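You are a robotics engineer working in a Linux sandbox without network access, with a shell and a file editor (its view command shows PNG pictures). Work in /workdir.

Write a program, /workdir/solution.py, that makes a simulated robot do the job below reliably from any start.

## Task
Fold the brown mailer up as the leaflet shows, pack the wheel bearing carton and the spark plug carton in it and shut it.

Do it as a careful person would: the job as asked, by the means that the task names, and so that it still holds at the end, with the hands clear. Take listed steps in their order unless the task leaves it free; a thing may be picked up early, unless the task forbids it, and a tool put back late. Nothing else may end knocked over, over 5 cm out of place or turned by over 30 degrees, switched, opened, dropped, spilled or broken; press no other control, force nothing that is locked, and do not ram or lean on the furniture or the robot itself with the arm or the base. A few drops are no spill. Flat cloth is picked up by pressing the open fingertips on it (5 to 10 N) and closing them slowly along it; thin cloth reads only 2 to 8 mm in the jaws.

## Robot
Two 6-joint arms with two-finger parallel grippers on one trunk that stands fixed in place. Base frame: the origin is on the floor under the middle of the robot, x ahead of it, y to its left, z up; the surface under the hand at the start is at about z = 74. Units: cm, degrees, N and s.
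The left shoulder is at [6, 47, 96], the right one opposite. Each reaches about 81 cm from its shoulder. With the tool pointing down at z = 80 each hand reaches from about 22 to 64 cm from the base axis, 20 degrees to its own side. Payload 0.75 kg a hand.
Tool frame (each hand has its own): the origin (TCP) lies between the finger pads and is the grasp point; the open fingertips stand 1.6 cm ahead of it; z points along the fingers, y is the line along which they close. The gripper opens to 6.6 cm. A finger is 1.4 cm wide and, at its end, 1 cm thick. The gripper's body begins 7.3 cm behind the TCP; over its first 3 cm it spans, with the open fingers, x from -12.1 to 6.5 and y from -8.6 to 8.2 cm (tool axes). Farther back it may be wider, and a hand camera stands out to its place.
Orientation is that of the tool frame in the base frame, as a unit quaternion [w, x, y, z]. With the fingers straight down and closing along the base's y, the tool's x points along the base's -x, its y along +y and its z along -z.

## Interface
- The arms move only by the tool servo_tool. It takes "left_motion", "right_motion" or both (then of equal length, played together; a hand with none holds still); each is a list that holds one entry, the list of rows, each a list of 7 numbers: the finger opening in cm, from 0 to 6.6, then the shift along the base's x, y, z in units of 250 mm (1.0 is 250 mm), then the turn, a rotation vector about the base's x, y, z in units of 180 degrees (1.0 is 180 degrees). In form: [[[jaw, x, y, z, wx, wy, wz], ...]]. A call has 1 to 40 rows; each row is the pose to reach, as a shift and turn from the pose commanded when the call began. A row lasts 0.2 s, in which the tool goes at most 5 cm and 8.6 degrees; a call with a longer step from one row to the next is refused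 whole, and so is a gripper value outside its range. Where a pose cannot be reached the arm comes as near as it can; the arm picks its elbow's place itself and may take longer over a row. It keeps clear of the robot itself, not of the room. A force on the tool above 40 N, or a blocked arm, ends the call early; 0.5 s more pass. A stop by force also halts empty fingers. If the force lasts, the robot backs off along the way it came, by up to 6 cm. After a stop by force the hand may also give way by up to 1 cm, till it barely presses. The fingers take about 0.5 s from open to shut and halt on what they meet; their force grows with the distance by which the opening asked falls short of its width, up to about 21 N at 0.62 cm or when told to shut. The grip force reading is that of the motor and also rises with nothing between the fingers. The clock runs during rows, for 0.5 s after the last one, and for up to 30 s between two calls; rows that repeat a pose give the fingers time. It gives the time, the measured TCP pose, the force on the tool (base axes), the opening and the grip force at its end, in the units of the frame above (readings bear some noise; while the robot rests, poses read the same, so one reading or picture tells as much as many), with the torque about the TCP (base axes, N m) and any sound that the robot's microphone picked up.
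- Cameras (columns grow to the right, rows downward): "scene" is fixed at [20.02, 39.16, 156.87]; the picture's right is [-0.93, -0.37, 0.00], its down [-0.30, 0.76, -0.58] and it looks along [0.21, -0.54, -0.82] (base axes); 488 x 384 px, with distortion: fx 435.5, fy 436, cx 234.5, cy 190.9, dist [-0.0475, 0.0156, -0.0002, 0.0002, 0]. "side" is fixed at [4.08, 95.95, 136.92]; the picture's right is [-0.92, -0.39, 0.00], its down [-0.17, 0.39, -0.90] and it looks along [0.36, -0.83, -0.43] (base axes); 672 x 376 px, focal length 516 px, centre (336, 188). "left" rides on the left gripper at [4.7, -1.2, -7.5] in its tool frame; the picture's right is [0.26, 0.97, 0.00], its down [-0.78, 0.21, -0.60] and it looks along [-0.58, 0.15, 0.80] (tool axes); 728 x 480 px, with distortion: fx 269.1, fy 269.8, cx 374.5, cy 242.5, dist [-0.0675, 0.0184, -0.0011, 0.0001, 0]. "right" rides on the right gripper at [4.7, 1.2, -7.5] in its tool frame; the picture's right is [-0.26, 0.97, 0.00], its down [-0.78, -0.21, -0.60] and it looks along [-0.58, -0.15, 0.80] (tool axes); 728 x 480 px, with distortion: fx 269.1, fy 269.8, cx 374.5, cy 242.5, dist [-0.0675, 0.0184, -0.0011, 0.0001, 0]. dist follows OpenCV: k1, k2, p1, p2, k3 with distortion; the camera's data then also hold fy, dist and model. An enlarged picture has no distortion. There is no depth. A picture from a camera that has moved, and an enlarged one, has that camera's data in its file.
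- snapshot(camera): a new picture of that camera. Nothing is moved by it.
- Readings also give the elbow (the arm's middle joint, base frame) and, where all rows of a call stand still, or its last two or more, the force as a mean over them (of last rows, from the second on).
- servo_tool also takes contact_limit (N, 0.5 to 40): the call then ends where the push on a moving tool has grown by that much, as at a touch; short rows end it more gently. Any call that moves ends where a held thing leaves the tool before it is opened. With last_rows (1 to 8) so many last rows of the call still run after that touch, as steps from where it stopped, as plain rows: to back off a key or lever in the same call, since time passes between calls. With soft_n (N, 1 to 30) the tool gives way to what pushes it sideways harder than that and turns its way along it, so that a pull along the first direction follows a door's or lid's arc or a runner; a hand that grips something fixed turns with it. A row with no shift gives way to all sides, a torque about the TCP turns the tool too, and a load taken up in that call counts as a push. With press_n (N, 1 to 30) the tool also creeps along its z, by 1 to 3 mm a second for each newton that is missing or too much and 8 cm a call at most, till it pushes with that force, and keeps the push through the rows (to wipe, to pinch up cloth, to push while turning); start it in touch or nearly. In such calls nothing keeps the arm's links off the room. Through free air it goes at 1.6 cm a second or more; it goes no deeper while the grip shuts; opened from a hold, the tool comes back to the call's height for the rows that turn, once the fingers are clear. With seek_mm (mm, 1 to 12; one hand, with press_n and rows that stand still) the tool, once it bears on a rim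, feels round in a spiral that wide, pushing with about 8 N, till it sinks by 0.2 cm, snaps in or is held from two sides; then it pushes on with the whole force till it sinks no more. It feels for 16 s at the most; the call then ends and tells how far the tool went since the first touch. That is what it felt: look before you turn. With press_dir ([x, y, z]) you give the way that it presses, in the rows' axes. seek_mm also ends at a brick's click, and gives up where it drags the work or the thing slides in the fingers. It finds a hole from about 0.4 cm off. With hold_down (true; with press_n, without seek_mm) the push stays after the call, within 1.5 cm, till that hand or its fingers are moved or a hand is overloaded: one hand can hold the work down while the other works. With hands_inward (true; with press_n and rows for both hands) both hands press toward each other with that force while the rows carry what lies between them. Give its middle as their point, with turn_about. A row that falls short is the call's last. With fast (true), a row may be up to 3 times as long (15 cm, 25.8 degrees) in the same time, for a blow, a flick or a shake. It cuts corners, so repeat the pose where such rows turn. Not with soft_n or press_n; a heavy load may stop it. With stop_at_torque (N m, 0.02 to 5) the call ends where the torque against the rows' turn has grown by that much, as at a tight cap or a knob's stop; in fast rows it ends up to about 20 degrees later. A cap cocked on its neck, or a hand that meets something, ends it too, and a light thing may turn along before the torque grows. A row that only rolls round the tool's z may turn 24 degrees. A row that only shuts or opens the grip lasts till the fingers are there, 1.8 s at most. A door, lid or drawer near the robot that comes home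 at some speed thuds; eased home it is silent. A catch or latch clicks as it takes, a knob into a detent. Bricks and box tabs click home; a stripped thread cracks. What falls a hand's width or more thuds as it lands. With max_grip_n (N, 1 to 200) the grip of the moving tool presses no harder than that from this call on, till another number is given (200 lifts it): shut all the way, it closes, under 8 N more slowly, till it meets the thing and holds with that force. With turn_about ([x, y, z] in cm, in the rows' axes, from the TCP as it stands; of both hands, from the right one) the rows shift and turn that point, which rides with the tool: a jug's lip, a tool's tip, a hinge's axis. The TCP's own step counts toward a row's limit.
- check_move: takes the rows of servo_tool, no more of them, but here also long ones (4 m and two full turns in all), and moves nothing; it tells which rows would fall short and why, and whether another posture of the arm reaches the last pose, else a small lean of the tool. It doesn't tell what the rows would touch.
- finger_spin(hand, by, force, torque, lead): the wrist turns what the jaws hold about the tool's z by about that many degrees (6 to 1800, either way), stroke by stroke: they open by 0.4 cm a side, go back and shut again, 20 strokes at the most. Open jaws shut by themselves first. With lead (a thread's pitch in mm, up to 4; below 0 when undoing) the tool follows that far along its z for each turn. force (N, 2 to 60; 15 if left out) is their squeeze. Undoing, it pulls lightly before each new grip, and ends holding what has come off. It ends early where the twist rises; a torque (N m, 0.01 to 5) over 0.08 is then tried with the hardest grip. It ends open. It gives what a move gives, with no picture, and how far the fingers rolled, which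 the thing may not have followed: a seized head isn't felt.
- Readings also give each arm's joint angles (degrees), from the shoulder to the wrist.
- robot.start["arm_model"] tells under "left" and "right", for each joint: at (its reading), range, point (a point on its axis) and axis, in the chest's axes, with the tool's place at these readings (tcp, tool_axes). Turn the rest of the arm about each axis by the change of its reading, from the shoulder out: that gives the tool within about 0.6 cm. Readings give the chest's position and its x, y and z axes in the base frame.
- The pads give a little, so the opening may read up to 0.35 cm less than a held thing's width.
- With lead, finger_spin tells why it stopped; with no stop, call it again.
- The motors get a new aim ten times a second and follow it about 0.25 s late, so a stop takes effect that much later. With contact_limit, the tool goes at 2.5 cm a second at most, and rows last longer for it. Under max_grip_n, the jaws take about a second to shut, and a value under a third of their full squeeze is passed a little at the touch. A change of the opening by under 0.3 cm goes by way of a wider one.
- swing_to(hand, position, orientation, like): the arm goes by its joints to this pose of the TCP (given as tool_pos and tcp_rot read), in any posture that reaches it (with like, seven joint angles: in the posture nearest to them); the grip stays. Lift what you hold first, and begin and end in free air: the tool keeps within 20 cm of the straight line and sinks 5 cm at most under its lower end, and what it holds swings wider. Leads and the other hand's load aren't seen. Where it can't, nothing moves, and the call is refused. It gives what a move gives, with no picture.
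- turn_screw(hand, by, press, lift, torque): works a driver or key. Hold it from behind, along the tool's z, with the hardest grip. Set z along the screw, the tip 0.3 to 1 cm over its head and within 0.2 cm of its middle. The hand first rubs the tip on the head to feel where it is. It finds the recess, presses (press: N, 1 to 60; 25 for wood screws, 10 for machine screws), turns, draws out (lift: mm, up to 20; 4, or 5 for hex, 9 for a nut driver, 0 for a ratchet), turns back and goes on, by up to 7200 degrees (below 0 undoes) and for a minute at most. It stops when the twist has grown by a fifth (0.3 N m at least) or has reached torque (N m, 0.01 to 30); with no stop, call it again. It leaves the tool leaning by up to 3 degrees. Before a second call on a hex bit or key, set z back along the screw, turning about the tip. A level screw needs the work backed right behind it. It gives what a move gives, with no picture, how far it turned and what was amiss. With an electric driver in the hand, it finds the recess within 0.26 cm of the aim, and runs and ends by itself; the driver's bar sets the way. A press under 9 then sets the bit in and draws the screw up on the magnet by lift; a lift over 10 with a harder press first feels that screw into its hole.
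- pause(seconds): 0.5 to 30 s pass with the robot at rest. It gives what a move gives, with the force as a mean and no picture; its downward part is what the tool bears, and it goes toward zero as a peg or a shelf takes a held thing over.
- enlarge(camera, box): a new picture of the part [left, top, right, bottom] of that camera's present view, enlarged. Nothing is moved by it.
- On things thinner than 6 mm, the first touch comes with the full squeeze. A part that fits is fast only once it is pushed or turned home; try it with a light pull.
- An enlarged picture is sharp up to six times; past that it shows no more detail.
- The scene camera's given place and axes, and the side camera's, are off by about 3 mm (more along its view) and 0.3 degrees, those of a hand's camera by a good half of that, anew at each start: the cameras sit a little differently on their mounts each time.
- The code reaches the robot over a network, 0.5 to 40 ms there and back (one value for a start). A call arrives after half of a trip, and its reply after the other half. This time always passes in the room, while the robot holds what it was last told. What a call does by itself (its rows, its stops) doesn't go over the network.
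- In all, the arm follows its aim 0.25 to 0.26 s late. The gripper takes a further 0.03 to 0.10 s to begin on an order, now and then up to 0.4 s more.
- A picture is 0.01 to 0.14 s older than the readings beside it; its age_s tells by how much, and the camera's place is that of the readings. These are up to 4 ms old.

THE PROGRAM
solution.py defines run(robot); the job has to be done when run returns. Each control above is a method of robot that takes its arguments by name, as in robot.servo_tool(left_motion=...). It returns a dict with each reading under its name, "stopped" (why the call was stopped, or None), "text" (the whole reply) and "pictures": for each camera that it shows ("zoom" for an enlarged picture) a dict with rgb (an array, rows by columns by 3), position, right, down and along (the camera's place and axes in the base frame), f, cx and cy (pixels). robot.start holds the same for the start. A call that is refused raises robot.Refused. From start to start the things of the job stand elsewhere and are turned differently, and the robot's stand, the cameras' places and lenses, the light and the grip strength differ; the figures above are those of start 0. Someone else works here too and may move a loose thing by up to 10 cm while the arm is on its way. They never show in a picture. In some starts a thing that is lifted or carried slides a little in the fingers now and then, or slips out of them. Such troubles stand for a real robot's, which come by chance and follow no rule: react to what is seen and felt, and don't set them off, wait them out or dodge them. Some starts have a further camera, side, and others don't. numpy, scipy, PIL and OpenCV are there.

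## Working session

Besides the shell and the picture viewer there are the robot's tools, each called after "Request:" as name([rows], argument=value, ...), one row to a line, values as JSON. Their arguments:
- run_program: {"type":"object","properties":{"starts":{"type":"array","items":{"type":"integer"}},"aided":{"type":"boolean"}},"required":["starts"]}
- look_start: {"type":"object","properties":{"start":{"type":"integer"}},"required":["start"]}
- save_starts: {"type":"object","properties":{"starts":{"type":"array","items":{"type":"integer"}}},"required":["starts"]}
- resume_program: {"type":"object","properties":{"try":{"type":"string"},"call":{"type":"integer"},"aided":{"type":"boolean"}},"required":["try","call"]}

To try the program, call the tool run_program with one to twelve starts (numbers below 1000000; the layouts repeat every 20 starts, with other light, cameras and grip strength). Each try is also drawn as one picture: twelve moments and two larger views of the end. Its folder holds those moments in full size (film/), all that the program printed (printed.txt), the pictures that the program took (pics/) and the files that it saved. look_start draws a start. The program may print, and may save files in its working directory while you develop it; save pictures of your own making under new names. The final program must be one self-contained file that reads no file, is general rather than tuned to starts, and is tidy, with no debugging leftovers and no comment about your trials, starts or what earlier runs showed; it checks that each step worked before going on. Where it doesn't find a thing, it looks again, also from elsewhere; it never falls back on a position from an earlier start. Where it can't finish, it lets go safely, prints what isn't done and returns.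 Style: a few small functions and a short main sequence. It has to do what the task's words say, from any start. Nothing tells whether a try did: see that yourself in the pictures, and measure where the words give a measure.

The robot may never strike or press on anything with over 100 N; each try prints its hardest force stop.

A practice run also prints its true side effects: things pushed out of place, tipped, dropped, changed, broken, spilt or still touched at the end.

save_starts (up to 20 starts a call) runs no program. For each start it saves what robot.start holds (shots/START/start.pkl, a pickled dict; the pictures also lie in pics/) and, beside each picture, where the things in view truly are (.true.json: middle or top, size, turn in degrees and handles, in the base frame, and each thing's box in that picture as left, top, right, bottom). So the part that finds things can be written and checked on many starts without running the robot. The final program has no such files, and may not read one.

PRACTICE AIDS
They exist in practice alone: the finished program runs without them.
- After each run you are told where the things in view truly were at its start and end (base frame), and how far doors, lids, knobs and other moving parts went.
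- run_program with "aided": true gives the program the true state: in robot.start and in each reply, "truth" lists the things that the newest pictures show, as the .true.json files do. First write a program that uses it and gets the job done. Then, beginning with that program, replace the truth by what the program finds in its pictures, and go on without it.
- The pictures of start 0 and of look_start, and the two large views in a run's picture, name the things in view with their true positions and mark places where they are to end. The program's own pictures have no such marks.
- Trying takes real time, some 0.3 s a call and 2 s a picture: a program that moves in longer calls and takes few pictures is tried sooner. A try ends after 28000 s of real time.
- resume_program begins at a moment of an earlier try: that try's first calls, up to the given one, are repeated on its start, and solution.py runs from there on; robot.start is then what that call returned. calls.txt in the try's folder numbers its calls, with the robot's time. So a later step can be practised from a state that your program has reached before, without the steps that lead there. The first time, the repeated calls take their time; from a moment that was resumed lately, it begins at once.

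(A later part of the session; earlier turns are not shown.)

```bash
cd /workdir; cat src/e_steps.py | head -420
```

```text
# Getting ready

def survey(cell, box):
    """Find the blank, and learn from pictures of it how far the arms and the cameras are off."""
    for arm in cell.arm.values():
        arm.watch()
    views = cell.views()
    box.state, seen = find_blank(views)
    if seen < .25:
        raise Failed('the mailer was not found')
    middle = np.clip(box.at(0, 3.5), [35, -3, TABLE], [40, 3, TABLE])
    for s, arm in cell.arm.items():
        for x, y, z, lean, roll in ((-4, 8, 8, -8, -80), (6, 0, 9, 25, -60), (0, -5, 14, 35, 20), (7, 6, 15, 10, 80), (-5, 2, 8, 20, 100)):
            p = middle + [x, -s * y, z]
            arm.travel(p, natural(arm.hand, p, lean) @ rz(s * roll), 6.6)
            views.append(cell.view(arm.hand))
        arm.watch()
    box.state, agreement = calibrate(views + cell.views(box.at(0, 3.5)), box.state, cell.cal)
    report('survey', seen, agreement, box.state['x'], box.state['y'], box.state['yaw'], cell.cal)  #dev
    for arm in cell.arm.values():
        arm.reset()
    if agreement < .7:
        raise Failed('the pictures of the blank do not agree')


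# The cartons

def gap(points, carton):
    """The least distance of points from a carton's footprint."""
    local = abs((points - carton.middle) @ rz(carton.yaw)) - A(carton.size) / 2
    return norm(np.maximum(local[..., :2], 0)).min()


def best_grasp(carton, others, target, choices):
    """Cost, grasp pose and the pose that sets the carton down at target; choices are tool axes for the latter."""
    length, width, _ = carton.size
    finger = A([(x, y * side, 0) for x in (-1, 1) for y in (width / 2, width / 2 + 2.2) for side in (-1, 1)])
    options = []
    turns, shifts = (range(0, 360, 90), [0]) if length == width else ((0, 180), (0, -length / 4, length / 4))
    for axes, turn, shift, height in product(choices, turns, shifts, (.45, .9)):
        heading = np.degrees(np.arctan2(-axes[0, 1], axes[1, 1]))
        offset = A([shift, 0, height + .7 * bulge(axes)])
        grasp = carton.middle + rz(carton.yaw + turn) @ offset, rz(carton.yaw + turn - heading) @ axes
        rest = target + rz(heading) @ offset, axes
        room = min([gap(grasp[0] + finger @ rz(carton.yaw + turn).T, other) for other in others] + [.6])
        options.append((strain('right', *grasp) + strain('right', *rest) + 2 * (1 + axes[2, 2]) + abs(shift) / 4 + height - 20 * room, grasp, rest))
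    return min(options, key=lambda option: option[0])


def find_cartons(views):
    found = {name: find_carton(views, *looks) for name, looks in CARTONS.items()}
    return {name: carton for name, carton in found.items() if carton}


def look_for(cell, name):
    """The cartons that are seen from above the table's right side, the named one among them."""
    for x, y in ((42, -30), (32, -24), (50, -24), (40, -38)):
        cell.right.travel(A([x, y, TABLE + 23]), frame(-UP, [0, -1, 0]), 6.6, 23)
        cartons = find_cartons(cell.views(A([x, y + 6, TABLE]), 22, ['right']))
        if name in cartons:
            return cartons
    raise Failed(f'the {name} was not found')


def pick(cell, cartons, name, target, choices):
    """Grip and lift a carton; returns the pose that sets it down."""
    arm, carton = cell.right, cartons[name]
    others = [other for key, other in cartons.items() if key != name]
    for _ in range(4):
        _, (p, R), rest = best_grasp(carton, others, target, choices)
        arm.travel(p + 7 * UP, R, 6.6, 8)
        planned, carton = carton, find_carton(cell.views(p, 14, ['right']), *CARTONS[name])
        if carton is None:
            break
        if norm(carton.middle - planned.middle) < 1.5:
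            _, (p, R), rest = best_grasp(carton, others, target, choices)
            arm.travel(p + 3 * UP, R, min(carton.size[1] + 2.2, 6.6))
            arm.reach(p)
            arm.load = carton.size[1], p, R
            arm.grip(0)
            arm.go(p + 3 * UP, step=.7)
            report('gripped', name, arm.opening)  #dev
            check_grip(arm)
            return rest
    raise Failed(f'the {name} is not where it was seen')


def check_grip(arm):
    if abs(arm.opening - arm.load[0]) > .6:
        raise Failed('the carton is not in the fingers')


def set_down(arm, p, play):
    """Lower the carton to p and open the fingers by play."""
    arm.go(p, step=.7)
    arm.grip(min(arm.load[0] + play, 6.6))
    arm.load = None


def set_aside(cell, box, name):
    """Put a carton where the mailer will not touch it."""
    arm, blank, cartons = cell.right, in_room(box.state, EDGE), look_for(cell, name)
    size = cartons[name].size
    spots = [A([x, -27, TABLE + .1]) for x in ((28, 55, 47) if size[0] < 5 else (47, 55, 29))]

    def room(spot):
        rim = A([spot + [x * size[0] / 2, y * (size[1] / 2 + 2), 0] for x in (-1, -.5, 0, .5, 1) for y in (-1, 0, 1)])
        return min([gap(blank, Carton(spot, 0, size)), 1.5] + [gap(rim, other) for key, other in cartons.items() if key != name])

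    choices = [ry(lean) @ frame(-UP, [x, 0, 0]) for lean in range(-30, 31, 10) for x in (-1, 1)]
    p, R = pick(cell, cartons, name, max(spots, key=room), choices)
    arm.travel(p + 2.5 * UP, R, 0, 3.5)
    check_grip(arm)
    set_down(arm, p, 2)
    arm.go(p + 7 * UP)


def packed(cell, box, name):
    for arm in cell.arm.values():
        arm.watch()
    return box.holds(find_carton(cell.views(box.at(0, 0), 14), *CARTONS[name]))


def pack(cell, box, name):
    """Set a carton into the mailer, with the hand leaning clear of the open lid."""
    arm, long = cell.right, CARTONS[name][0][0] > 5
    centre(cell, box)
    if packed(cell, box, name):
        return
    u, v, z, turn, tilt = (-2.9, 1.7, 2.1, 6, 29) if long else (2.9, -.6, .9, 0, 0)
    R = rz(turn) @ (frame(box.way(-.15, 0, -1), box.way(1, 0, 0)) if long else frame(box.way(0, .2, -1), box.way(0, 1, 0)))
    p, R = pick(cell, look_for(cell, name), name, box.at(u, v, z), [R])
    R, before = rot(box.way(1, 0, 0) * tilt) @ R, box.panel('base')
    arm.go(A([arm.goal[0][0], -28, TABLE + 5]), A([31, -28, TABLE + 5]), step=3)
    arm.travel(box.at(22, -6, 8.5), R, 0)
    if box.look() > 4:
        raise Failed('the mailer has been moved')
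    shift = box.panel('base') @ np.linalg.inv(before)
    p, R = apply(shift, p), shift[:3, :3] @ R
    above = p + (7.4 - z) * UP - box.way(0, 1, 0) * (2.6 if long else 1.2)
    arm.go((above, R))
    check_grip(arm)
    set_down(arm, p, .5)
    peek('placed')  #dev
    arm.go(above, above + box.way(1, -.3, .3) * 14, step=1.5)
    arm.watch()
    box.look()
    if not packed(cell, box, name):
        raise Failed(f'the {name} is not in the mailer')


# The flat blank

def hold(arm, box, u, v, depth, R, over=5):
    """Press the card on the table with the shut fingertips."""
    for _ in range(3):
        arm.travel(box.at(u, v, 3.5), R, 0, over)
        if box.look() < 1:
            return arm.touch(box.at(u, v, THICK + bulge(R)), depth)
    raise Failed('the mailer keeps moving')


def drag_plan(box, turn):
    """For each hand, the fingertip's poses that drag the blank to the middle and turn it."""
    start, end = box.at(0, 3.5, THICK), HOME + [3.5, 0, THICK]
    panel, spots = map(A, zip(*[(i, [*(.5 * A(corner) + (np.min(outline, 0) + np.max(outline, 0)) / 4), 0])
                                for i, (*_, outline) in enumerate(PANELS.values()) for corner in outline[::2] if ' top' not in [*PANELS][i]]))
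    spots = [spot * [1, 1, 0] + start[2] * UP for spot in in_room(box.state, spots, panel) if spot[2] < TABLE + .3]
    tracks = [A([start + t * (end - start) + rz(turn * t) @ (spot - start) for t in np.linspace(0, 1, 7)]) for spot in spots]

    def way(hand, track):
        axes = [natural(hand, p, np.interp(norm((p - shoulder(hand))[:2]), (48, 62), (0, 16))) for p in track]
        poses = [(p + bulge(R) * UP, R, 0) for p, R in zip(track, axes)]
        return track, poses, max(strain(hand, p, R) for p, R, _ in poses) + max(abs(track[:, 1]).max() - 19, 26 - track[:, 0].min(), 0)

    def cost(pair):
        (left, _, a), (right, _, b) = pair
        return a + b + 3 * max(24 - (left - right)[:, 1].min(), 0) + .01 * norm(left[3] + right[3] - 2 * end)

    return [poses for _, poses, _ in min(product(*([way(hand, track) for track in tracks] for hand in SIDE)), key=cost)]


def align(cell, box, tolerance=.8):
    """Drag the blank with two fingertips until it lies square before the robot, the lid away from it."""
    def raised(poses, height):
        return {arm: [(p + height * UP, R, 0) for p, R, _ in way[poses]] for arm, way in zip(cell.arm.values(), ways)}

    box.look()
    for _ in range(14):
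        turn = wrap(HEADING - box['yaw'])
        if abs(turn) < 4 * tolerance and norm(box.at(0, 0) - HOME) < tolerance:
            return
        turn /= abs(turn) // 45 + 1
        ways = drag_plan(box, turn)
        cell.move(raised(slice(1), 4 + 4 * (box['front'] > 20)), step=3.5)
        if box.look() > 1:
            continue
        cell.move(raised(slice(1), 1), step=.7)
        cell.move(raised(slice(1), -.65), step=.5, touching=True)
        for arm, way in zip(cell.arm.values(), ways):
            arm.height = np.clip(arm.height + way[0][0][2] - arm.pose()[0][2], -.5, .5)
        cell.move(raised(slice(None), -.65), step=.8, touching=True)
        cell.move(raised(slice(6, 7), 8))
        x, y, _ = HOME + [3.5, 0, 0] - 3.5 * rz(turn) @ box.way(0, 1, 0)
        box.look(x=x, y=y, yaw=box['yaw'] + turn)
        report('heights', cell.left.height, cell.right.height)  #dev
    raise Failed('the blank does not follow the fingers')


def scoop(hinge, out, axes, angle, radius, tilt, jaw):
    """The pose whose outer finger lies against a flap that is raised by angle about hinge."""
    (c, s), turn = cs(angle), rot(np.cross(UP, out) * tilt)
    return hinge + radius * (c * out + s * UP) + (s * THICK * out - jaw * turn @ out) / 2, turn @ axes, jaw


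def bend_handle(cell, box):
    """Bend the lid's right wing up a little: it is the only handle that the flat blank offers."""
    align(cell, box, 2)
    arm = cell.right
    hold(cell.left, box, -7, 15.5, 1.1, natural('left', box.at(-7, 15.5), 24))
    axes = rot(box.way(1, 0, 0) * 6) @ frame(-UP, box.way(0, -1, 0))
    box.look()
    for squeeze in (.7, .9, .6, .8) * 2:
        edge = partial(scoop, box.at(7.77, 15.8, .07), box.way(1, 0, 0), axes)
        p, R, _ = edge(0, 5.65, 3, 6.6)
        arm.travel(p + 3 * UP, R, 6.6, 5)
        arm.touch(p, .15)
        arm.work(*[edge(-2.2, 5.05 - squeeze, 3, 5)] * 2)
        arm.work(*[edge(angle, 5.05 - squeeze, 3 + min(angle, 50) / 4, 5) for angle in (2, 5, 9, *range(15, 86, 10))])
        p, R, _ = edge(51, 6.55, 12, 5)
        arm.go((p, R), (p + 5 * UP, R, 6.6))
        box.look({'right wing': 36})
        if box['right wing'] > 25:
            return
    box.require('right wing', 25)


def handle_pose(box, back, wing, jaw, tip=0):
    """The pose that pinches the right wing, at these angles and with the blank tipped about the front crease."""
    (c, s), crease, tipping = cs(np.interp(back + tip, (10, 100), (0, 26))), box.at(0, -4.6), rot(box.way(1, 0, 0) * tip)
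    T = hom(crease - tipping @ crease, tipping) @ box.panel('right wing', {'right wing': wing}, back=back, lid=0)
    return apply(T, [10.2, 15.3, 0]), T[:3, :3] @ frame([-c, -s, 0], [0, 1, 0]), jaw


def take_handle(arm, box):
    p, R, _ = handle_pose(box, box['back'], max(box['right wing'], 45 - box['back']), 3)
    arm.travel(p - 5 * R[:, 2], R, 3, 10)
    arm.reach(p)
    arm.work((p, R, .2))


def loosen_front(cell, box):
    """Tip the blank about its front crease, so that the front wall stands off the table."""
    arm = cell.right
    if box['front'] > 6:
        return
    if box['right wing'] < 25:
        bend_handle(cell, box)
    hold(cell.left, box, 1, -6, .9, natural('left', box.at(1, -6), 15))
    take_handle(arm, box)
    arm.work(*[handle_pose(box, 0, 45, .2, tip) for tip in (*range(5, 51, 5), 40, 30, 20)], step=2)
    arm.withdraw(5)
    cell.left.go(cell.left.goal[0] + 9 * UP, step=3)
    arm.watch()
    box.look(front=15)
    box.require('front', 6)


def raise_front(cell, box):
    """Scoop the front wall up, pinch it and bend it far enough to stay upright."""
    def axes(lean):
        return rot(-out * lean) @ frame(-UP, box.way(-1, 0, 0))

    def under(angle, radius, jaw):
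        return scoop(hinge, out, axes(np.interp(angle, (10, 60), (0, 15))), angle, radius, np.interp(angle, (0, 50), (8, 18)), jaw)

    def pinch(angle, jaw=0):
        return *scoop(hinge, out, axes(np.interp(angle, (90, 140), (15, 28))), angle, 3.8, 90 - angle, 0)[:2], jaw

    loosen_front(cell, box)
    left, arm = cell.left, cell.right
    hold(left, box, -.5, 1, 1.1, frame(box.way(.85, 0, -1), box.way(-1, -.1, 0)), 8)
    hinge, out = box.at(4.2, -4.6, .08), box.way(0, -1, 0)
    if box['front'] < 45:
        p, R, _ = under(2.5, 6.75, 6)
        arm.travel(p + 3 * UP, R, 6, 8)
        arm.go(p, step=.7)
        arm.work(under(3.3, 5.25, 5))
        arm.work(*[under(angle, 4.65, np.interp(angle, (20, 40), (5, 3))) for angle in (10, 15, 20, 30, 40, 50, 60, 68)])
    else:
        p, R, _ = pinch(box['front'])
        arm.travel(p - 4 * R[:, 2], R, 3, 9)
        arm.reach(p)
    arm.work(pinch(72, 1.5), pinch(72), pinch(72), step=.7)
    peek('pinched', False)  #dev
    left.go(left.goal[0] + box.way(-.5, 0, 1) * 3, box.at(-18, 0, 10))
    arm.work(*[pinch(angle) for angle in (80, 90, 100, 110, 120, 130, 141)], step=.8)
    peek('top')  #dev
    cell.wait(15)
    arm.work(*[pinch(angle) for angle in (130, 120, 105, 88)], step=1)
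    arm.withdraw(5)
    for arm in cell.arm.values():
        arm.watch()
    box.look(front=85)
    box.require('front', 80, 96)


def against(T, u, v, R):
    """The pose with the shut fingertips on the outer face of a panel."""
    return apply(T, [u, v, 0]) - T[:3, 2] * (THICK / 2 + bulge(R, T[:3, 2])), R, 0


def raise_back(cell, box):
    """Swing the back wall up by the handle, then press it far enough to stay upright."""
    def swung(angle, jaw):
        return handle_pose(box, angle, np.interp(angle, (0, 30, 140), (45, 45, -12)), jaw)

    def pressed(angle):
        R = rot(box.way(-1, 0, 0) * 35) @ rot(box.way(0, -1, 0) * 35) @ frame(-UP, box.way(0, -1, 0))
        return against(box.panel('back', back=angle), -3, 9.6, R)

    left, arm = cell.left, cell.right
    if box['back'] < 20 and box['right wing'] < 25:
        bend_handle(cell, box)
    hold(left, box, -1.5, -.5, .8, frame(box.way(.2, .3, -1), box.way(.4, 1, 0)), 10)
    take_handle(arm, box)
    arm.work(*[swung(angle, .2) for angle in np.r_[box['back'] + 5:100:5, 100]], swung(100, 0), step=2)
    left.go(left.goal[0] + box.way(-.2, -.2, 1) * 7, box.at(-22, -4, 14))
    left.watch()
    arm.work(*[swung(angle, 0) for angle in range(105, 141, 5)], step=2)
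    box.look({'right wing': -11}, back=134, lid=7)
    box.require('back', 120)
    p, R, _ = pressed(box['back'])
    left.turn_aside(R, 0)
    left.go(box.at(-22, 9, 9), p + box.way(0, 1, .6) * 4, step=3)
    left.go(p, step=.7)
    arm.withdraw(6, 4)
    left.work(*[pressed(angle) for angle in (140, 147, 154)], step=.4)
    peek('pressed')  #dev
    cell.wait(15)
    left.work(*[pressed(angle) for angle in (145, 130, 115, 100, 85)], step=.6)
    left.go(box.at(-6, 8.5, 6.5), box.at(-22, 9, 10))
    for arm in cell.arm.values():
        arm.watch()
    box.look({'right wing': 0}, back=87, lid=0)
    box.require('back', 78, 98)


# The standing mailer

def release(cell, box):
    """Let go of the front wall."""
    if box.holder:
        arm, box.holder = cell.arm[box.holder], 0
        arm.work(arm.goal[0] + .5 * UP)
        arm.withdraw(5)
        arm.watch()
        box.look()


def clamp(cell, box, s):
    """Hold the mailer by its front wall with the hand of side s, where the other hand can work on it."""
    def pose(front):
        R = rot(box.way(1, 0, 0) * tilt) @ frame(box.way(-.53 * s, 0, -.85), box.way(-s, 0, 0))
        return apply(box.panel('front', front=front), [5 * s, -8.7, 0]), R

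    if box.holder == s:
        return
    release(cell, box)
    arm, tilt = cell.arm[s], 7 if min(box['left top'], box['right top']) > 70 else 3
    arm.turn_aside(pose(90)[1], 3)
    for _ in range(3):
        p, R = pose(box['front'])
        arm.travel(p - 4 * R[:, 2], R, 3, 10)
        if box.look() < 1:
            break
    arm.reach(*pose(box['front']))
    arm.work((None, None, 0), pose(90 - tilt), step=2)
    box.holder, home, turn = s, A([37.5, -1.5 - 2.5 * s, TABLE]), rz(HEADING - box['yaw'])
    p, R = arm.goal
    arm.work((home + turn @ (p - box.at(0, 0)), turn @ R), step=.7, turn=3)
    arm.work(arm.goal[0] - .7 * UP)
    if box.look(x=home[0], y=home[1], yaw=HEADING, front=90 - tilt) > 1.5:
        raise Failed('the front wall is not in the fingers')


def centre(cell, box):
    """Leave the mailer standing free before the robot."""
    if norm(box.at(0, 0) - [37.5, 0, TABLE]) > 3 or abs(wrap(box['yaw'] - HEADING)) > 8:
        release(cell, box)
        clamp(cell, box, -1)
    release(cell, box)


def fold_ears(cell, box, s):
    """Push the two ears of a side round with a fingertip, far enough to stay square."""
    def pose(f, angle):
        c, n = cs(np.interp(angle, (30, 110), (0, 22)))
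        R, (c, n) = frame(box.way(-s * c, n, -np.interp(angle, (0, 70), (1, .76))), -UP), cs(angle)
        behind = box.way(s * n, f * c, 0)
        return box.at(s * (8.34 + 3 * c), f * (4.6 - 3 * n), 2.3) + behind * (bulge(R, behind) + .03), R, 0

    clamp(cell, box, -s)
    arm, ears = cell.arm[s], {-1: f'{HAND[s]} front ear', 1: f'{HAND[s]} back ear'}
    arm.turn_aside(pose(1, 0)[1], 0)
    for f, top in ((-1, 145), (1, 153)):
        if box[ears[f]] < 78:
            p, R, _ = pose(f, -25)
            arm.travel(p + box.way(s, 0, 1) * 6, R, 0, 8)
            arm.go(p, step=1.5)
            arm.work(*[pose(f, angle) for angle in (*range(-10, top, 20), top)], step=.6)
            cell.wait(15)
            arm.go(pose(f, 120), pose(f, 85), (box.at(s * 16, 0, 7), pose(f, 100)[1]))
    arm.watch()
    box.look(dict.fromkeys(ears.values(), 90))
    for ear in ears.values():
        box.require(ear, 78)
```

```bash
cd /workdir; tail -n +421 src/e_steps.py; cat src/f_main.py; cat dev2/hooks.py
```

```text
def raise_side(cell, box, s):
    """Lift the mailer a little, slip a finger under a side wall and bend it up."""
    def under(angle, radius):
        return scoop(box.at(s * 8.58, -2), box.way(s, 0, 0), frame(-UP, box.way(0, -1, 0)), angle, radius, 30, 5)

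    clamp(cell, box, -s)
    arm, holder = cell.arm[s], cell.arm[-s]
    low, (p, R, _) = holder.goal[0], under(3.3, 14)
    arm.turn_aside(R, 5)
    arm.travel(p + 3 * UP, R, 5, 9)
    cell.move({holder: [low + 2.7 * UP], arm: [p]}, step=.7, touching=True)
    arm.work(under(4, 11.1))
    cell.move({holder: [low], arm: [under(12, 10.6)]}, step=.5, touching=True)
    arm.work(*[under(*way) for way in ((25, 9.8), (35, 9.2), (50, 8.5), (65, 8), (85, 7.7))], step=.55)
    cell.wait(10)
    arm.go(*[under(*way) for way in ((70, 8), (45, 9), (30, 13.5), (40, 18))])
    arm.watch()
    box.look({f'{HAND[s]} outer': 46})
    box.require(f'{HAND[s]} outer', 30)


def astride(box, s, u, height, jaw, **angles):
    """The pose astride a side of the lid: its front finger at u and height before the lid's inner face."""
    T = box.panel('lid', angles)
    return apply(T, [s * u, 15.2, height - jaw / 2]), T[:3, :3] @ frame([-.906 * s, -.423, 0], [0, -1, 0]), jaw


def straighten(cell, box, s):
    """Push the back wall upright: if it leans, its ears stand in the way of the side walls' tops."""
    arm, (p, R, _) = cell.arm[s], astride(box, s, 10.5, -3.5, 0)
    arm.turn_aside(R, 0)
    arm.travel(p + box.way(s, 0, 0) * 7, R, 0, 12)
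    arm.go(p, step=1.5)
    arm.work(astride(box, s, 10.5, -.6, 0, back=92, lid=0))
    peek('pushed')  #dev
    cell.wait(3)
    arm.go((p, R), p + box.way(s, 0, 0) * 7, step=.7)


def side_pose(box, s, u, z, tilt, jaw):
    """The pose over a side wall with the inner finger's pad at u and z."""
    c, n = cs(tilt)
    R = rot(box.way(1, 0, 0) * 12) @ frame(box.way(-s * n, 0, -c), box.way(0, 1, 0))
    return box.at(s * u, -1.5, z) + box.way(s * c, 0, -n) * jaw / 2, R, jaw


def latch(cell, box, s):
    """Pinch the doubled side wall and draw it down until its tab clicks home."""
    arm, pose, clicks = cell.arm[s], partial(side_pose, box, s), cell.clicks
    for force, depth in ((12, .6), (20, .2)):
        arm.work(*[pose(8.33, 2.4, 0, 0)] * 3, max_grip_n=200)
        with suppress(Failed):
            arm.work(*[pose(8.33, 2.4, 0, 0)] * 2, pose(8.33, depth, 0, 0), step=.3, max_grip_n=force)
        peek(f'down {force}')  #dev
        if cell.clicks > clicks:
            break
        arm.work(pose(7.2, 1, 0, 1.5), pose(7.2, 2.4, 0, 1.5))
    arm.go(pose(7, 2, 0, 3), pose(7, 8.5, 0, 3), max_grip_n=200)
    return cell.clicks > clicks


def press_top(cell, box, s):
    arm, clicks = cell.arm[s], cell.clicks
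    for v in (.5, -2):
        p, R = box.at(s * 8.33, v, 6.1), rot(box.way(1, 0, 0) * 22) @ frame(-UP, box.way(0, 1, 0))
        arm.go((p + 2.5 * UP, R, 0), (p + 2.5 * UP, R, 0), p + .7 * UP)
        arm.work(p - 1.3 * UP, step=.3)
        peek('top pressed')  #dev
        arm.go(p + 2.5 * UP)
        if cell.clicks > clicks:
            return True


def roll_side(cell, box, s):
    """Fold a side wall's top and inner wall over the ears, and latch them."""
    clamp(cell, box, -s)
    arm, pose, (outer, top, inner) = cell.arm[s], partial(side_pose, box, s), (f'{HAND[s]} {name}' for name in ('outer', 'top', 'inner'))
    straighten(cell, box, s)
    if box[top] + box[inner] < 60:
        way = [(19, 6, 15, 0), (15, 6, 17, 0), (11.5, 7.7, 20, 0), (8.5, 8.5, 22, 0), (7, 8.7, 24, 1.5), (6.3, 8.4, 25, 3), (5.4, 7.6, 26, 4.5)]
    else:
        way = [(11, 8.3, 30, 6.6), (8, 8, 30, 6.6), (6, 7.6, 30, 6.6), (4.4, 7.3, 28, 5.2)]
    way += [(4.8, 6.8, 26, 4.5), (4.4, 5.4, 15, 4.5), (4.25, 4, 0, 4.5), (4.75, 3.4, 0, 4), (5.25, 3, 0, 3.5),
            (5.75, 2.6, 0, 3), (6.25, 2.4, 0, 2.5), (7.2, 2.4, 0, 1.5)]
    p, R, jaw = pose(*way[0])
    arm.turn_aside(R, jaw)
    arm.travel(p + box.way(s, 0, 1) * 4, R, jaw, 12)
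    peek('before')  #dev
    arm.go(p, step=1.5)
    arm.work(*[pose(*point) for point in way[1:]], step=.55)
    latched = latch(cell, box, s) or press_top(cell, box, s)
    arm.go(box.at(s * 18, -5, 12))
    arm.watch()
    box.look(dict.fromkeys((outer, top, inner), 90 if latched else 50))
    report('latched', latched)  #dev
    box.require(outer, 80)
    if not latched:
        box.require(top, 70)
        box.require(inner, 70)


def fold_tuck(cell, box, s):
    """Pinch the tuck flap and bend it toward the mailer."""
    def pose(angle, jaw=0):
        T = box.panel('tuck', tuck=angle)
        return apply(T, [s * 4.6, 22, 0]), T[:3, :3] @ frame([-.927 * s, -.375, 0], [0, 1, 0]), jaw

    clamp(cell, box, -s)
    arm, (p, R, _) = cell.arm[s], pose(box['tuck'])
    arm.turn_aside(R, 4)
    arm.travel(p - 6 * R[:, 2] + box.way(s, 0, 0) * 6, R, 4, 16)
    arm.go(p - 6 * R[:, 2])
    arm.reach(p)
    arm.grip(0)
    arm.work(*[pose(angle) for angle in (*np.r_[box['tuck'] + 10:100:10], 100, 85, 70, 55)], step=.7)
    arm.withdraw(7)
    arm.watch()
    box.look(tuck=50)
    box.require('tuck', 35)


def fold_wing(cell, box, s):
    """Push a wing round and squeeze it against the lid, far enough to stay square."""
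    clamp(cell, box, -s)
    arm, pose, wing = cell.arm[s], partial(astride, box, s), f'{HAND[s]} wing'
    upright = partial(pose, back=88, lid=2)
    p, R, _ = pose(12, -3.5, 1)
    arm.turn_aside(R, 1)
    arm.travel(p + box.way(s, 0, 0) * 6, R, 1, 12)
    arm.go(p, step=1.5)
    way = [(11.6, -.5, 2), (11, 1.2, 4), (9.8, 2.4, 5.5), (8.3, 3, 6), (6.5, 3.1, 5), (5, 3, 3.8), (2.6, 2.9, 3.2), (2.2, 2.3, 2.4), (2.2, 2.3, 2.4)]
    arm.work(*[upright(*point) for point in way], step=.6)
    peek('squeezed')  #dev
    cell.wait(15)
    arm.go(*[upright(2.6, height, height + .4) for height in (3, 3.8, 4.6, 5.4, 6.2)], upright(16, 6.2, 6.6), step=1)
    arm.watch()
    box.look({wing: 90})
    box.require(wing, 82)


def on_tuck(box, lid, tuck, jaw=3.9):
    """The pose with the front finger on the tuck flap and the rear one over the lid; lid counts from upright."""
    T, lean = box.panel('tuck', lid=lid + 90 - box['back'], tuck=tuck), rot(box.way(1, 0, 0) * np.interp(lid, (40, 65), (0, 16)))
    R = lean @ frame(box.way(.4, 0, -1), box.way(-1, 0, 0))
    return apply(T, [0, 22.45, 0]) - T[:3, 2] * (THICK / 2 + .6 * abs(T[:3, 2] @ R[:, 0])) + lean @ box.way(0, 1, 0) * jaw / 2, R, jaw


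def on_lid(box, lid):
    """The pose with the rear finger on the middle of the lid and the front one clear of the front wall."""
    p = apply(box.panel('lid', lid=lid + 90 - box['back']), [0, 15, -THICK / 2])
    return p + .25 * UP - box.way(0, 1, 0) * 3.3, frame(box.way(.4, 0, -1), box.way(-1, 0, 0)), 6.6


def tuck_in(cell, box):
    """Bring the lid down with the tuck flap curled behind the front wall; the other hand keeps the mailer from sliding."""
    centre(cell, box)
    left, right = cell.left, cell.right
    p, R, jaw = on_tuck(box, box['back'] + box['lid'] - 90, box['tuck'])
    left.turn_aside(R, jaw)
    left.travel(p + 2.5 * UP, R, jaw, 22)
    left.work(*[on_tuck(box, *way) for way in ((0, 60), (2, 75), (8, 85), (20, 90), (32, 94))])
    box.look(lid=125 - box['back'], tuck=90)
    box.require('lid', 22)
    p, R, _ = against(box.panel('back'), .5, 8.8, frame(box.way(-.7, -.25, -.67), box.way(0, 1, 0)) @ rz(-35))
    right.turn_aside(R, 0)
    right.travel(p + box.way(1, .6, .6) * 7, R, 0, 12)
    right.go(p + box.way(0, 1, 0) * 1.2, p, step=.7)
    for ways in (((36, 99), (41, 106), (46, 112)), ((53, 118), (60, 119), (66, 116))):
        left.work(*[on_tuck(box, *way) for way in ways], step=.4)
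        peek(str(ways[-1]))  #dev
    left.work(on_lid(box, 70), on_lid(box, 76))
    peek('76')  #dev
    right.go(p + box.way(0, 1, 0), p + box.way(1, .6, .6) * 7, step=1)
    right.watch()


def shut(cell, box):
    """Tuck the flap in and press the lid home."""
    left = cell.left
    if box['lid'] < 45:
        tuck_in(cell, box)
    else:
        p, R, jaw = on_lid(box, box['back'] + box['lid'] - 90)
        left.turn_aside(R, jaw)
        left.travel(p + 2 * UP, R, jaw, 12)
    left.work(on_lid(box, 82), on_lid(box, 90), on_lid(box, 96), step=.3)
    peek('pressed')  #dev
    cell.wait(20)
    left.go(left.goal[0] + 4 * UP, step=.7)
    left.watch()
    cell.wait(5)
    box.look(lid=90, tuck=90)
    box.require('lid', 82)


# The job

def let_go(cell, box):
    """Put back a held carton, free both hands, bring them to the side and look at what there is."""
    box.holder = 0
    for arm in cell.arm.values():
        with suppress(Failed):
            if arm.load and arm.opening > 1.5:
                _, p, R = arm.load
                arm.travel(A([31, -28, TABLE + 8]), arm.goal[1], 0, 9)
                arm.travel(p + 3 * UP, R, 0, 5)
                set_down(arm, p, 2)
        arm.load = None
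        for _ in range(3):
            with suppress(Failed):
                if norm(arm.goal[0] - arm.aside) > .1:
                    arm.withdraw(6, min(arm.opening + 2.5, 6.6))
                    arm.go(np.r_[arm.goal[0][:2], max(arm.goal[0][2], TABLE + 10 + 12 * (box.state.get('back', 0) > 30))], max_grip_n=200)
                arm.watch()
                break
    with suppress(Failed):
        if box.state:
            box.look_around()


STEPS = [(survey,), *((set_aside, name) for name in CARTONS), (align,),
         (raise_front,), (raise_back,), (fold_ears, 1), (fold_ears, -1),
         (raise_side, -1), (roll_side, -1), (raise_side, 1), (roll_side, 1),
         *((pack, name) for name in CARTONS),
         (fold_tuck, -1), (fold_wing, -1), (fold_wing, 1), (shut,)]


def run(robot):
    cell = Cell(robot)
    box = Mailer(cell)
    for number, (step, *arguments) in enumerate(STEPS):
        for _ in range(3):
            try:
                step(cell, box, *arguments)
                break
            except Failed as trouble:
                print(f'{step.__name__} {arguments}: {trouble}')
                let_go(cell, box)
        else:
            print('Not done:', ', '.join(f'{step.__name__} {arguments}' for step, *arguments in STEPS[number:]))
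            return
    print('The mailer is packed and shut.')


# ---- development hooks
import pickle, base64, time
from scipy.optimize import least_squares
np.set_printoptions(precision=2, suppress=True, linewidth=250)
TRUE_NAMES = {'front wall': 'front', 'back wall': 'back', 'lid': 'lid', 'tuck flap': 'tuck'}
MID = {'front': (0, -4.6), 'back': (0, 4.6), 'lid': (0, 10.5), 'tuck': (0, 19.46)}
for s, k in HAND.items():
    TRUE_NAMES.update({f'{k} {a}': f'{k} {b}' for a, b in (('outer wall', 'outer'), ('wall top', 'top'), ('inner wall', 'inner'), ('front ear', 'front ear'), ('back ear', 'back ear'), ('lid wing', 'wing'))})
    MID.update({k + ' outer': (8.58 * s, 0), k + ' top': (14.47 * s, 0), k + ' inner': (14.96 * s, 0), k + ' front ear': (8.34 * s, -7.59), k + ' back ear': (8.34 * s, 7.6), k + ' wing': (7.77 * s, 14.88)})
def short(k): return ''.join(w[0].upper() if w in SIDE else w[:1] if len(k.split()) == 3 else w[:3] for w in k.split()) if ' ' in k else k
def true_state(tr, prior):
    st = dict(prior); piv = []; fresh = set()
    if 'brown mailer' in tr:
        m = tr['brown mailer']; st.update(x=m['centre'][0], y=m['centre'][1], yaw=prior['yaw'] + wrap(m['yaw'] - prior['yaw']))
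    for n, t in tr.items():
        k = TRUE_NAMES.get(n[13:])
        if k: st[k] = t['now']; piv.append((k, t['pivot'])); fresh.add(k)
    def f(x):
        M = place({**st, 'x': x[0], 'y': x[1], 'yaw': x[2]})
        return np.r_[x[0] - st['x'], x[1] - st['y'], (x[2] - st['yaw']) * .1, np.ravel([apply(M[k], [*MID[k], 0])[:2] - p[:2] for k, p in piv])]
    x = least_squares(f, [st['x'], st['y'], st['yaw']], loss='cauchy', f_scale=.1).x
    st.update(x=x[0], y=x[1], yaw=x[2]); return st, fresh
class D: cell = box = None; truth = {}; pics = 0; calls = 0; log = []; views = []; step = ''; shown = {}; offset = np.zeros(3); allt = {}; AIDED = True; RESUME = None; STOP = 99
def report(*a): print('  #', *[round(x, 2) if isinstance(x, float) else x for x in a])
_call = Cell.call
def call(self, control, **kw):
    D.cell = self; D.calls += 1
    r = _call(self, control, **kw); D.truth.update(t := {t['name']: t for t in r.get('truth', [])}); D.allt.update(t)
    if control in ('snapshot', 'enlarge'):
        pic = r['pictures']['zoom' if control == 'enlarge' else kw['camera']]
        D.views.append((kw['camera'], D.pics, {k: v for k, v in pic.items() if k != 'rgb'}, {k: v for k, v in r.items() if k not in ('text', 'pictures', 'truth')})); D.pics += 1
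    else:
        odd = [l[:260] for l in r['text'].split('\n') if l.strip() and not l.startswith(('t:', 'left_', 'right_', 'chest', 'truth', 'stops so far')) and 'joints allow a turn' not in l]
        if odd: print('  TEXT t%.0f' % r['t'], odd)
    return r
Cell.call = call
def show(tag, st, more=''):
    ch = {k: v for k, v in st.items() if abs(v - D.shown.get(k, 0)) > (.3 if k in 'xy' else 1.9 if k == 'yaw' else 4)}; D.shown.update(ch); c = D.cell
    arms = ' '.join('%s%.1f/%.0fN/j%.1f' % (a.hand[0], norm(a.goal[0] - a.pose()[0]), norm(c.reply[a.hand + '_force']), a.opening) for a in c.arm.values() if norm(a.goal[0] - a.aside) > .1)
    print(f"  {tag} t{c.reply['t']:.0f} [{arms}]", ' '.join(f'{short(k)}={v:.1f}' if k in 'xy' else f'{short(k)}={v:.0f}' for k, v in ch.items()), more)
def record(kind, **kw):
    D.log.append(dict(kind=kind, step=D.step, t=D.cell.reply['t'], views=D.views, cal=dict(D.cell.cal), holder=D.box.holder, cartons={k: v for k, v in D.allt.items() if k in CARTONS}, **kw)); D.views = []
def peek(tag, picture=True):
    if not D.AIDED: return show(tag, {})
    D.truth = {}; D.views = []
    if picture:
        for cam in D.cell.fixed: D.cell.view(cam, D.box.at(0, 2, 5), 14)
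    else: D.cell.view('right')
    st, fresh = true_state(D.truth, D.box.state); show('.' + tag, {k: st[k] for k in (*fresh, 'x', 'y', 'yaw')})
    record('peek', tag=tag, true=st, fresh=fresh)
_measure = Mailer.measure
def logged_measure(self, views, changed):
    expected = dict(self.state); t0 = time.process_time()
    st, ag = measure(views, self.state, self.cell.cal, changed); t0 = time.process_time() - t0
    true, fresh, err = {}, (), ''
    if D.AIDED:
        true, fresh = true_state(D.truth, st); e = {k: st[k] - true[k] for k in st}; e['x'] -= D.offset[0]; e['y'] -= D.offset[1]
        err = ' '.join(['e%.1f,%.1f,%.0f' % (e['x'], e['y'], e['yaw'])] * int(np.hypot(e['x'], e['y']) > .35 or abs(e['yaw']) > 2) + ['!%s=%.0f' % (short(k), true[k]) for k in fresh if abs(e[k]) > (7 if k[-3:] not in ('top', 'ner') else 20)])
    show('look a%.0f' % (ag * 100), st, err)
    D.views = D.views[-len(views):]; record('look', expected=expected, changed=list(changed), found=st, true=true, fresh=fresh); D.truth = {}
    if ag < .55: raise Failed('the mailer is not seen well enough')
    self.state = st
_find_carton = find_carton
def find_carton(views, size, tint):
    c = _find_carton(views, size, tint); name = [k for k, v in CARTONS.items() if v[0] == size][0]; t = D.allt.get(name)
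    if c and t: print('  carton', name[:5], c.middle[:2], 'err', c.middle[:2] - t['centre'][:2] - D.offset[:2], round(wrap(c.yaw - t['yaw'], 90 if size[0] < 5 else 180)), 'z', t['centre'][2], t.get('tilt') or '')
    else: print('  carton', name[:5], c and c.middle[:2], t and t['centre'])
    keep = D.views[-len(views):]; D.views = keep; record('cartons', name=name, found=c and tuple(c), state=dict(D.box.state)); D.views = keep
    return c
_calibrate = calibrate
def calibrate(views, state, cal):
    st, ag = _calibrate(views, state, cal); record('survey', state=dict(st))
    if D.AIDED:
        true = true_state(D.allt, st)[0]; D.offset = A([st[k] - true[k] for k in ('x', 'y', 'yaw')]); print('  survey error', D.offset)
    return st, ag
_views = Cell.views
def fresh_views(self, *a, **k):
    D.truth = {}; return _views(self, *a, **k)
Cell.views = fresh_views; Mailer.measure = logged_measure
def wrap_step(i, f):
    def g(cell, box, *a):
        D.cell, D.box, D.step = cell, box, f'{f.__name__}{list(a)}'
        if D.RESUME:
            d = pickle.loads(base64.b64decode(D.RESUME))
            if i < d['next']: return
            for s, arm in cell.arm.items(): arm.__dict__.update(d['arms'][s])
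            cell.cal.update(d['cal']); cell.fixed = {k: {**v, 'rgb': np.zeros(v['rgb'], np.uint8)} for k, v in d['fixed'].items()}
            box.__dict__.update(d['box']); D.calls = d['calls']; D.offset = d['offset']; D.allt = d['allt']; D.RESUME = None
        if i >= D.STOP: return
        D.allt.update({t['name']: t for t in cell.robot.start.get('truth', []) if t['name'] not in D.allt})
        print('=====', i, D.step, 'call', D.calls, 't%.0f' % cell.reply['t'])
        try: f(cell, box, *a)
        finally: pickle.dump(D.log, open('log.pkl', 'wb'))
        pickle.dump(dict(next=i + 1, calls=D.calls, offset=D.offset, allt=D.allt, cal=cell.cal, box={k: v for k, v in box.__dict__.items() if k != 'cell'},
                         arms={s: {k: v for k, v in a.__dict__.items() if k != 'cell'} for s, a in cell.arm.items()},
                         fixed={k: {**v, 'rgb': v['rgb'].shape} for k, v in cell.fixed.items()}), open(f'mark{i + 1}.pkl', 'wb'))
    g.__name__ = f.__name__
    return g
STEPS = [(wrap_step(i, f), *a) for i, (f, *a) in enumerate(STEPS)]
_run = run
def run(robot):
    try: _run(robot)
    except Exception:
        import traceback; print(traceback.format_exc())
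    print(' \n' * 1200)
```

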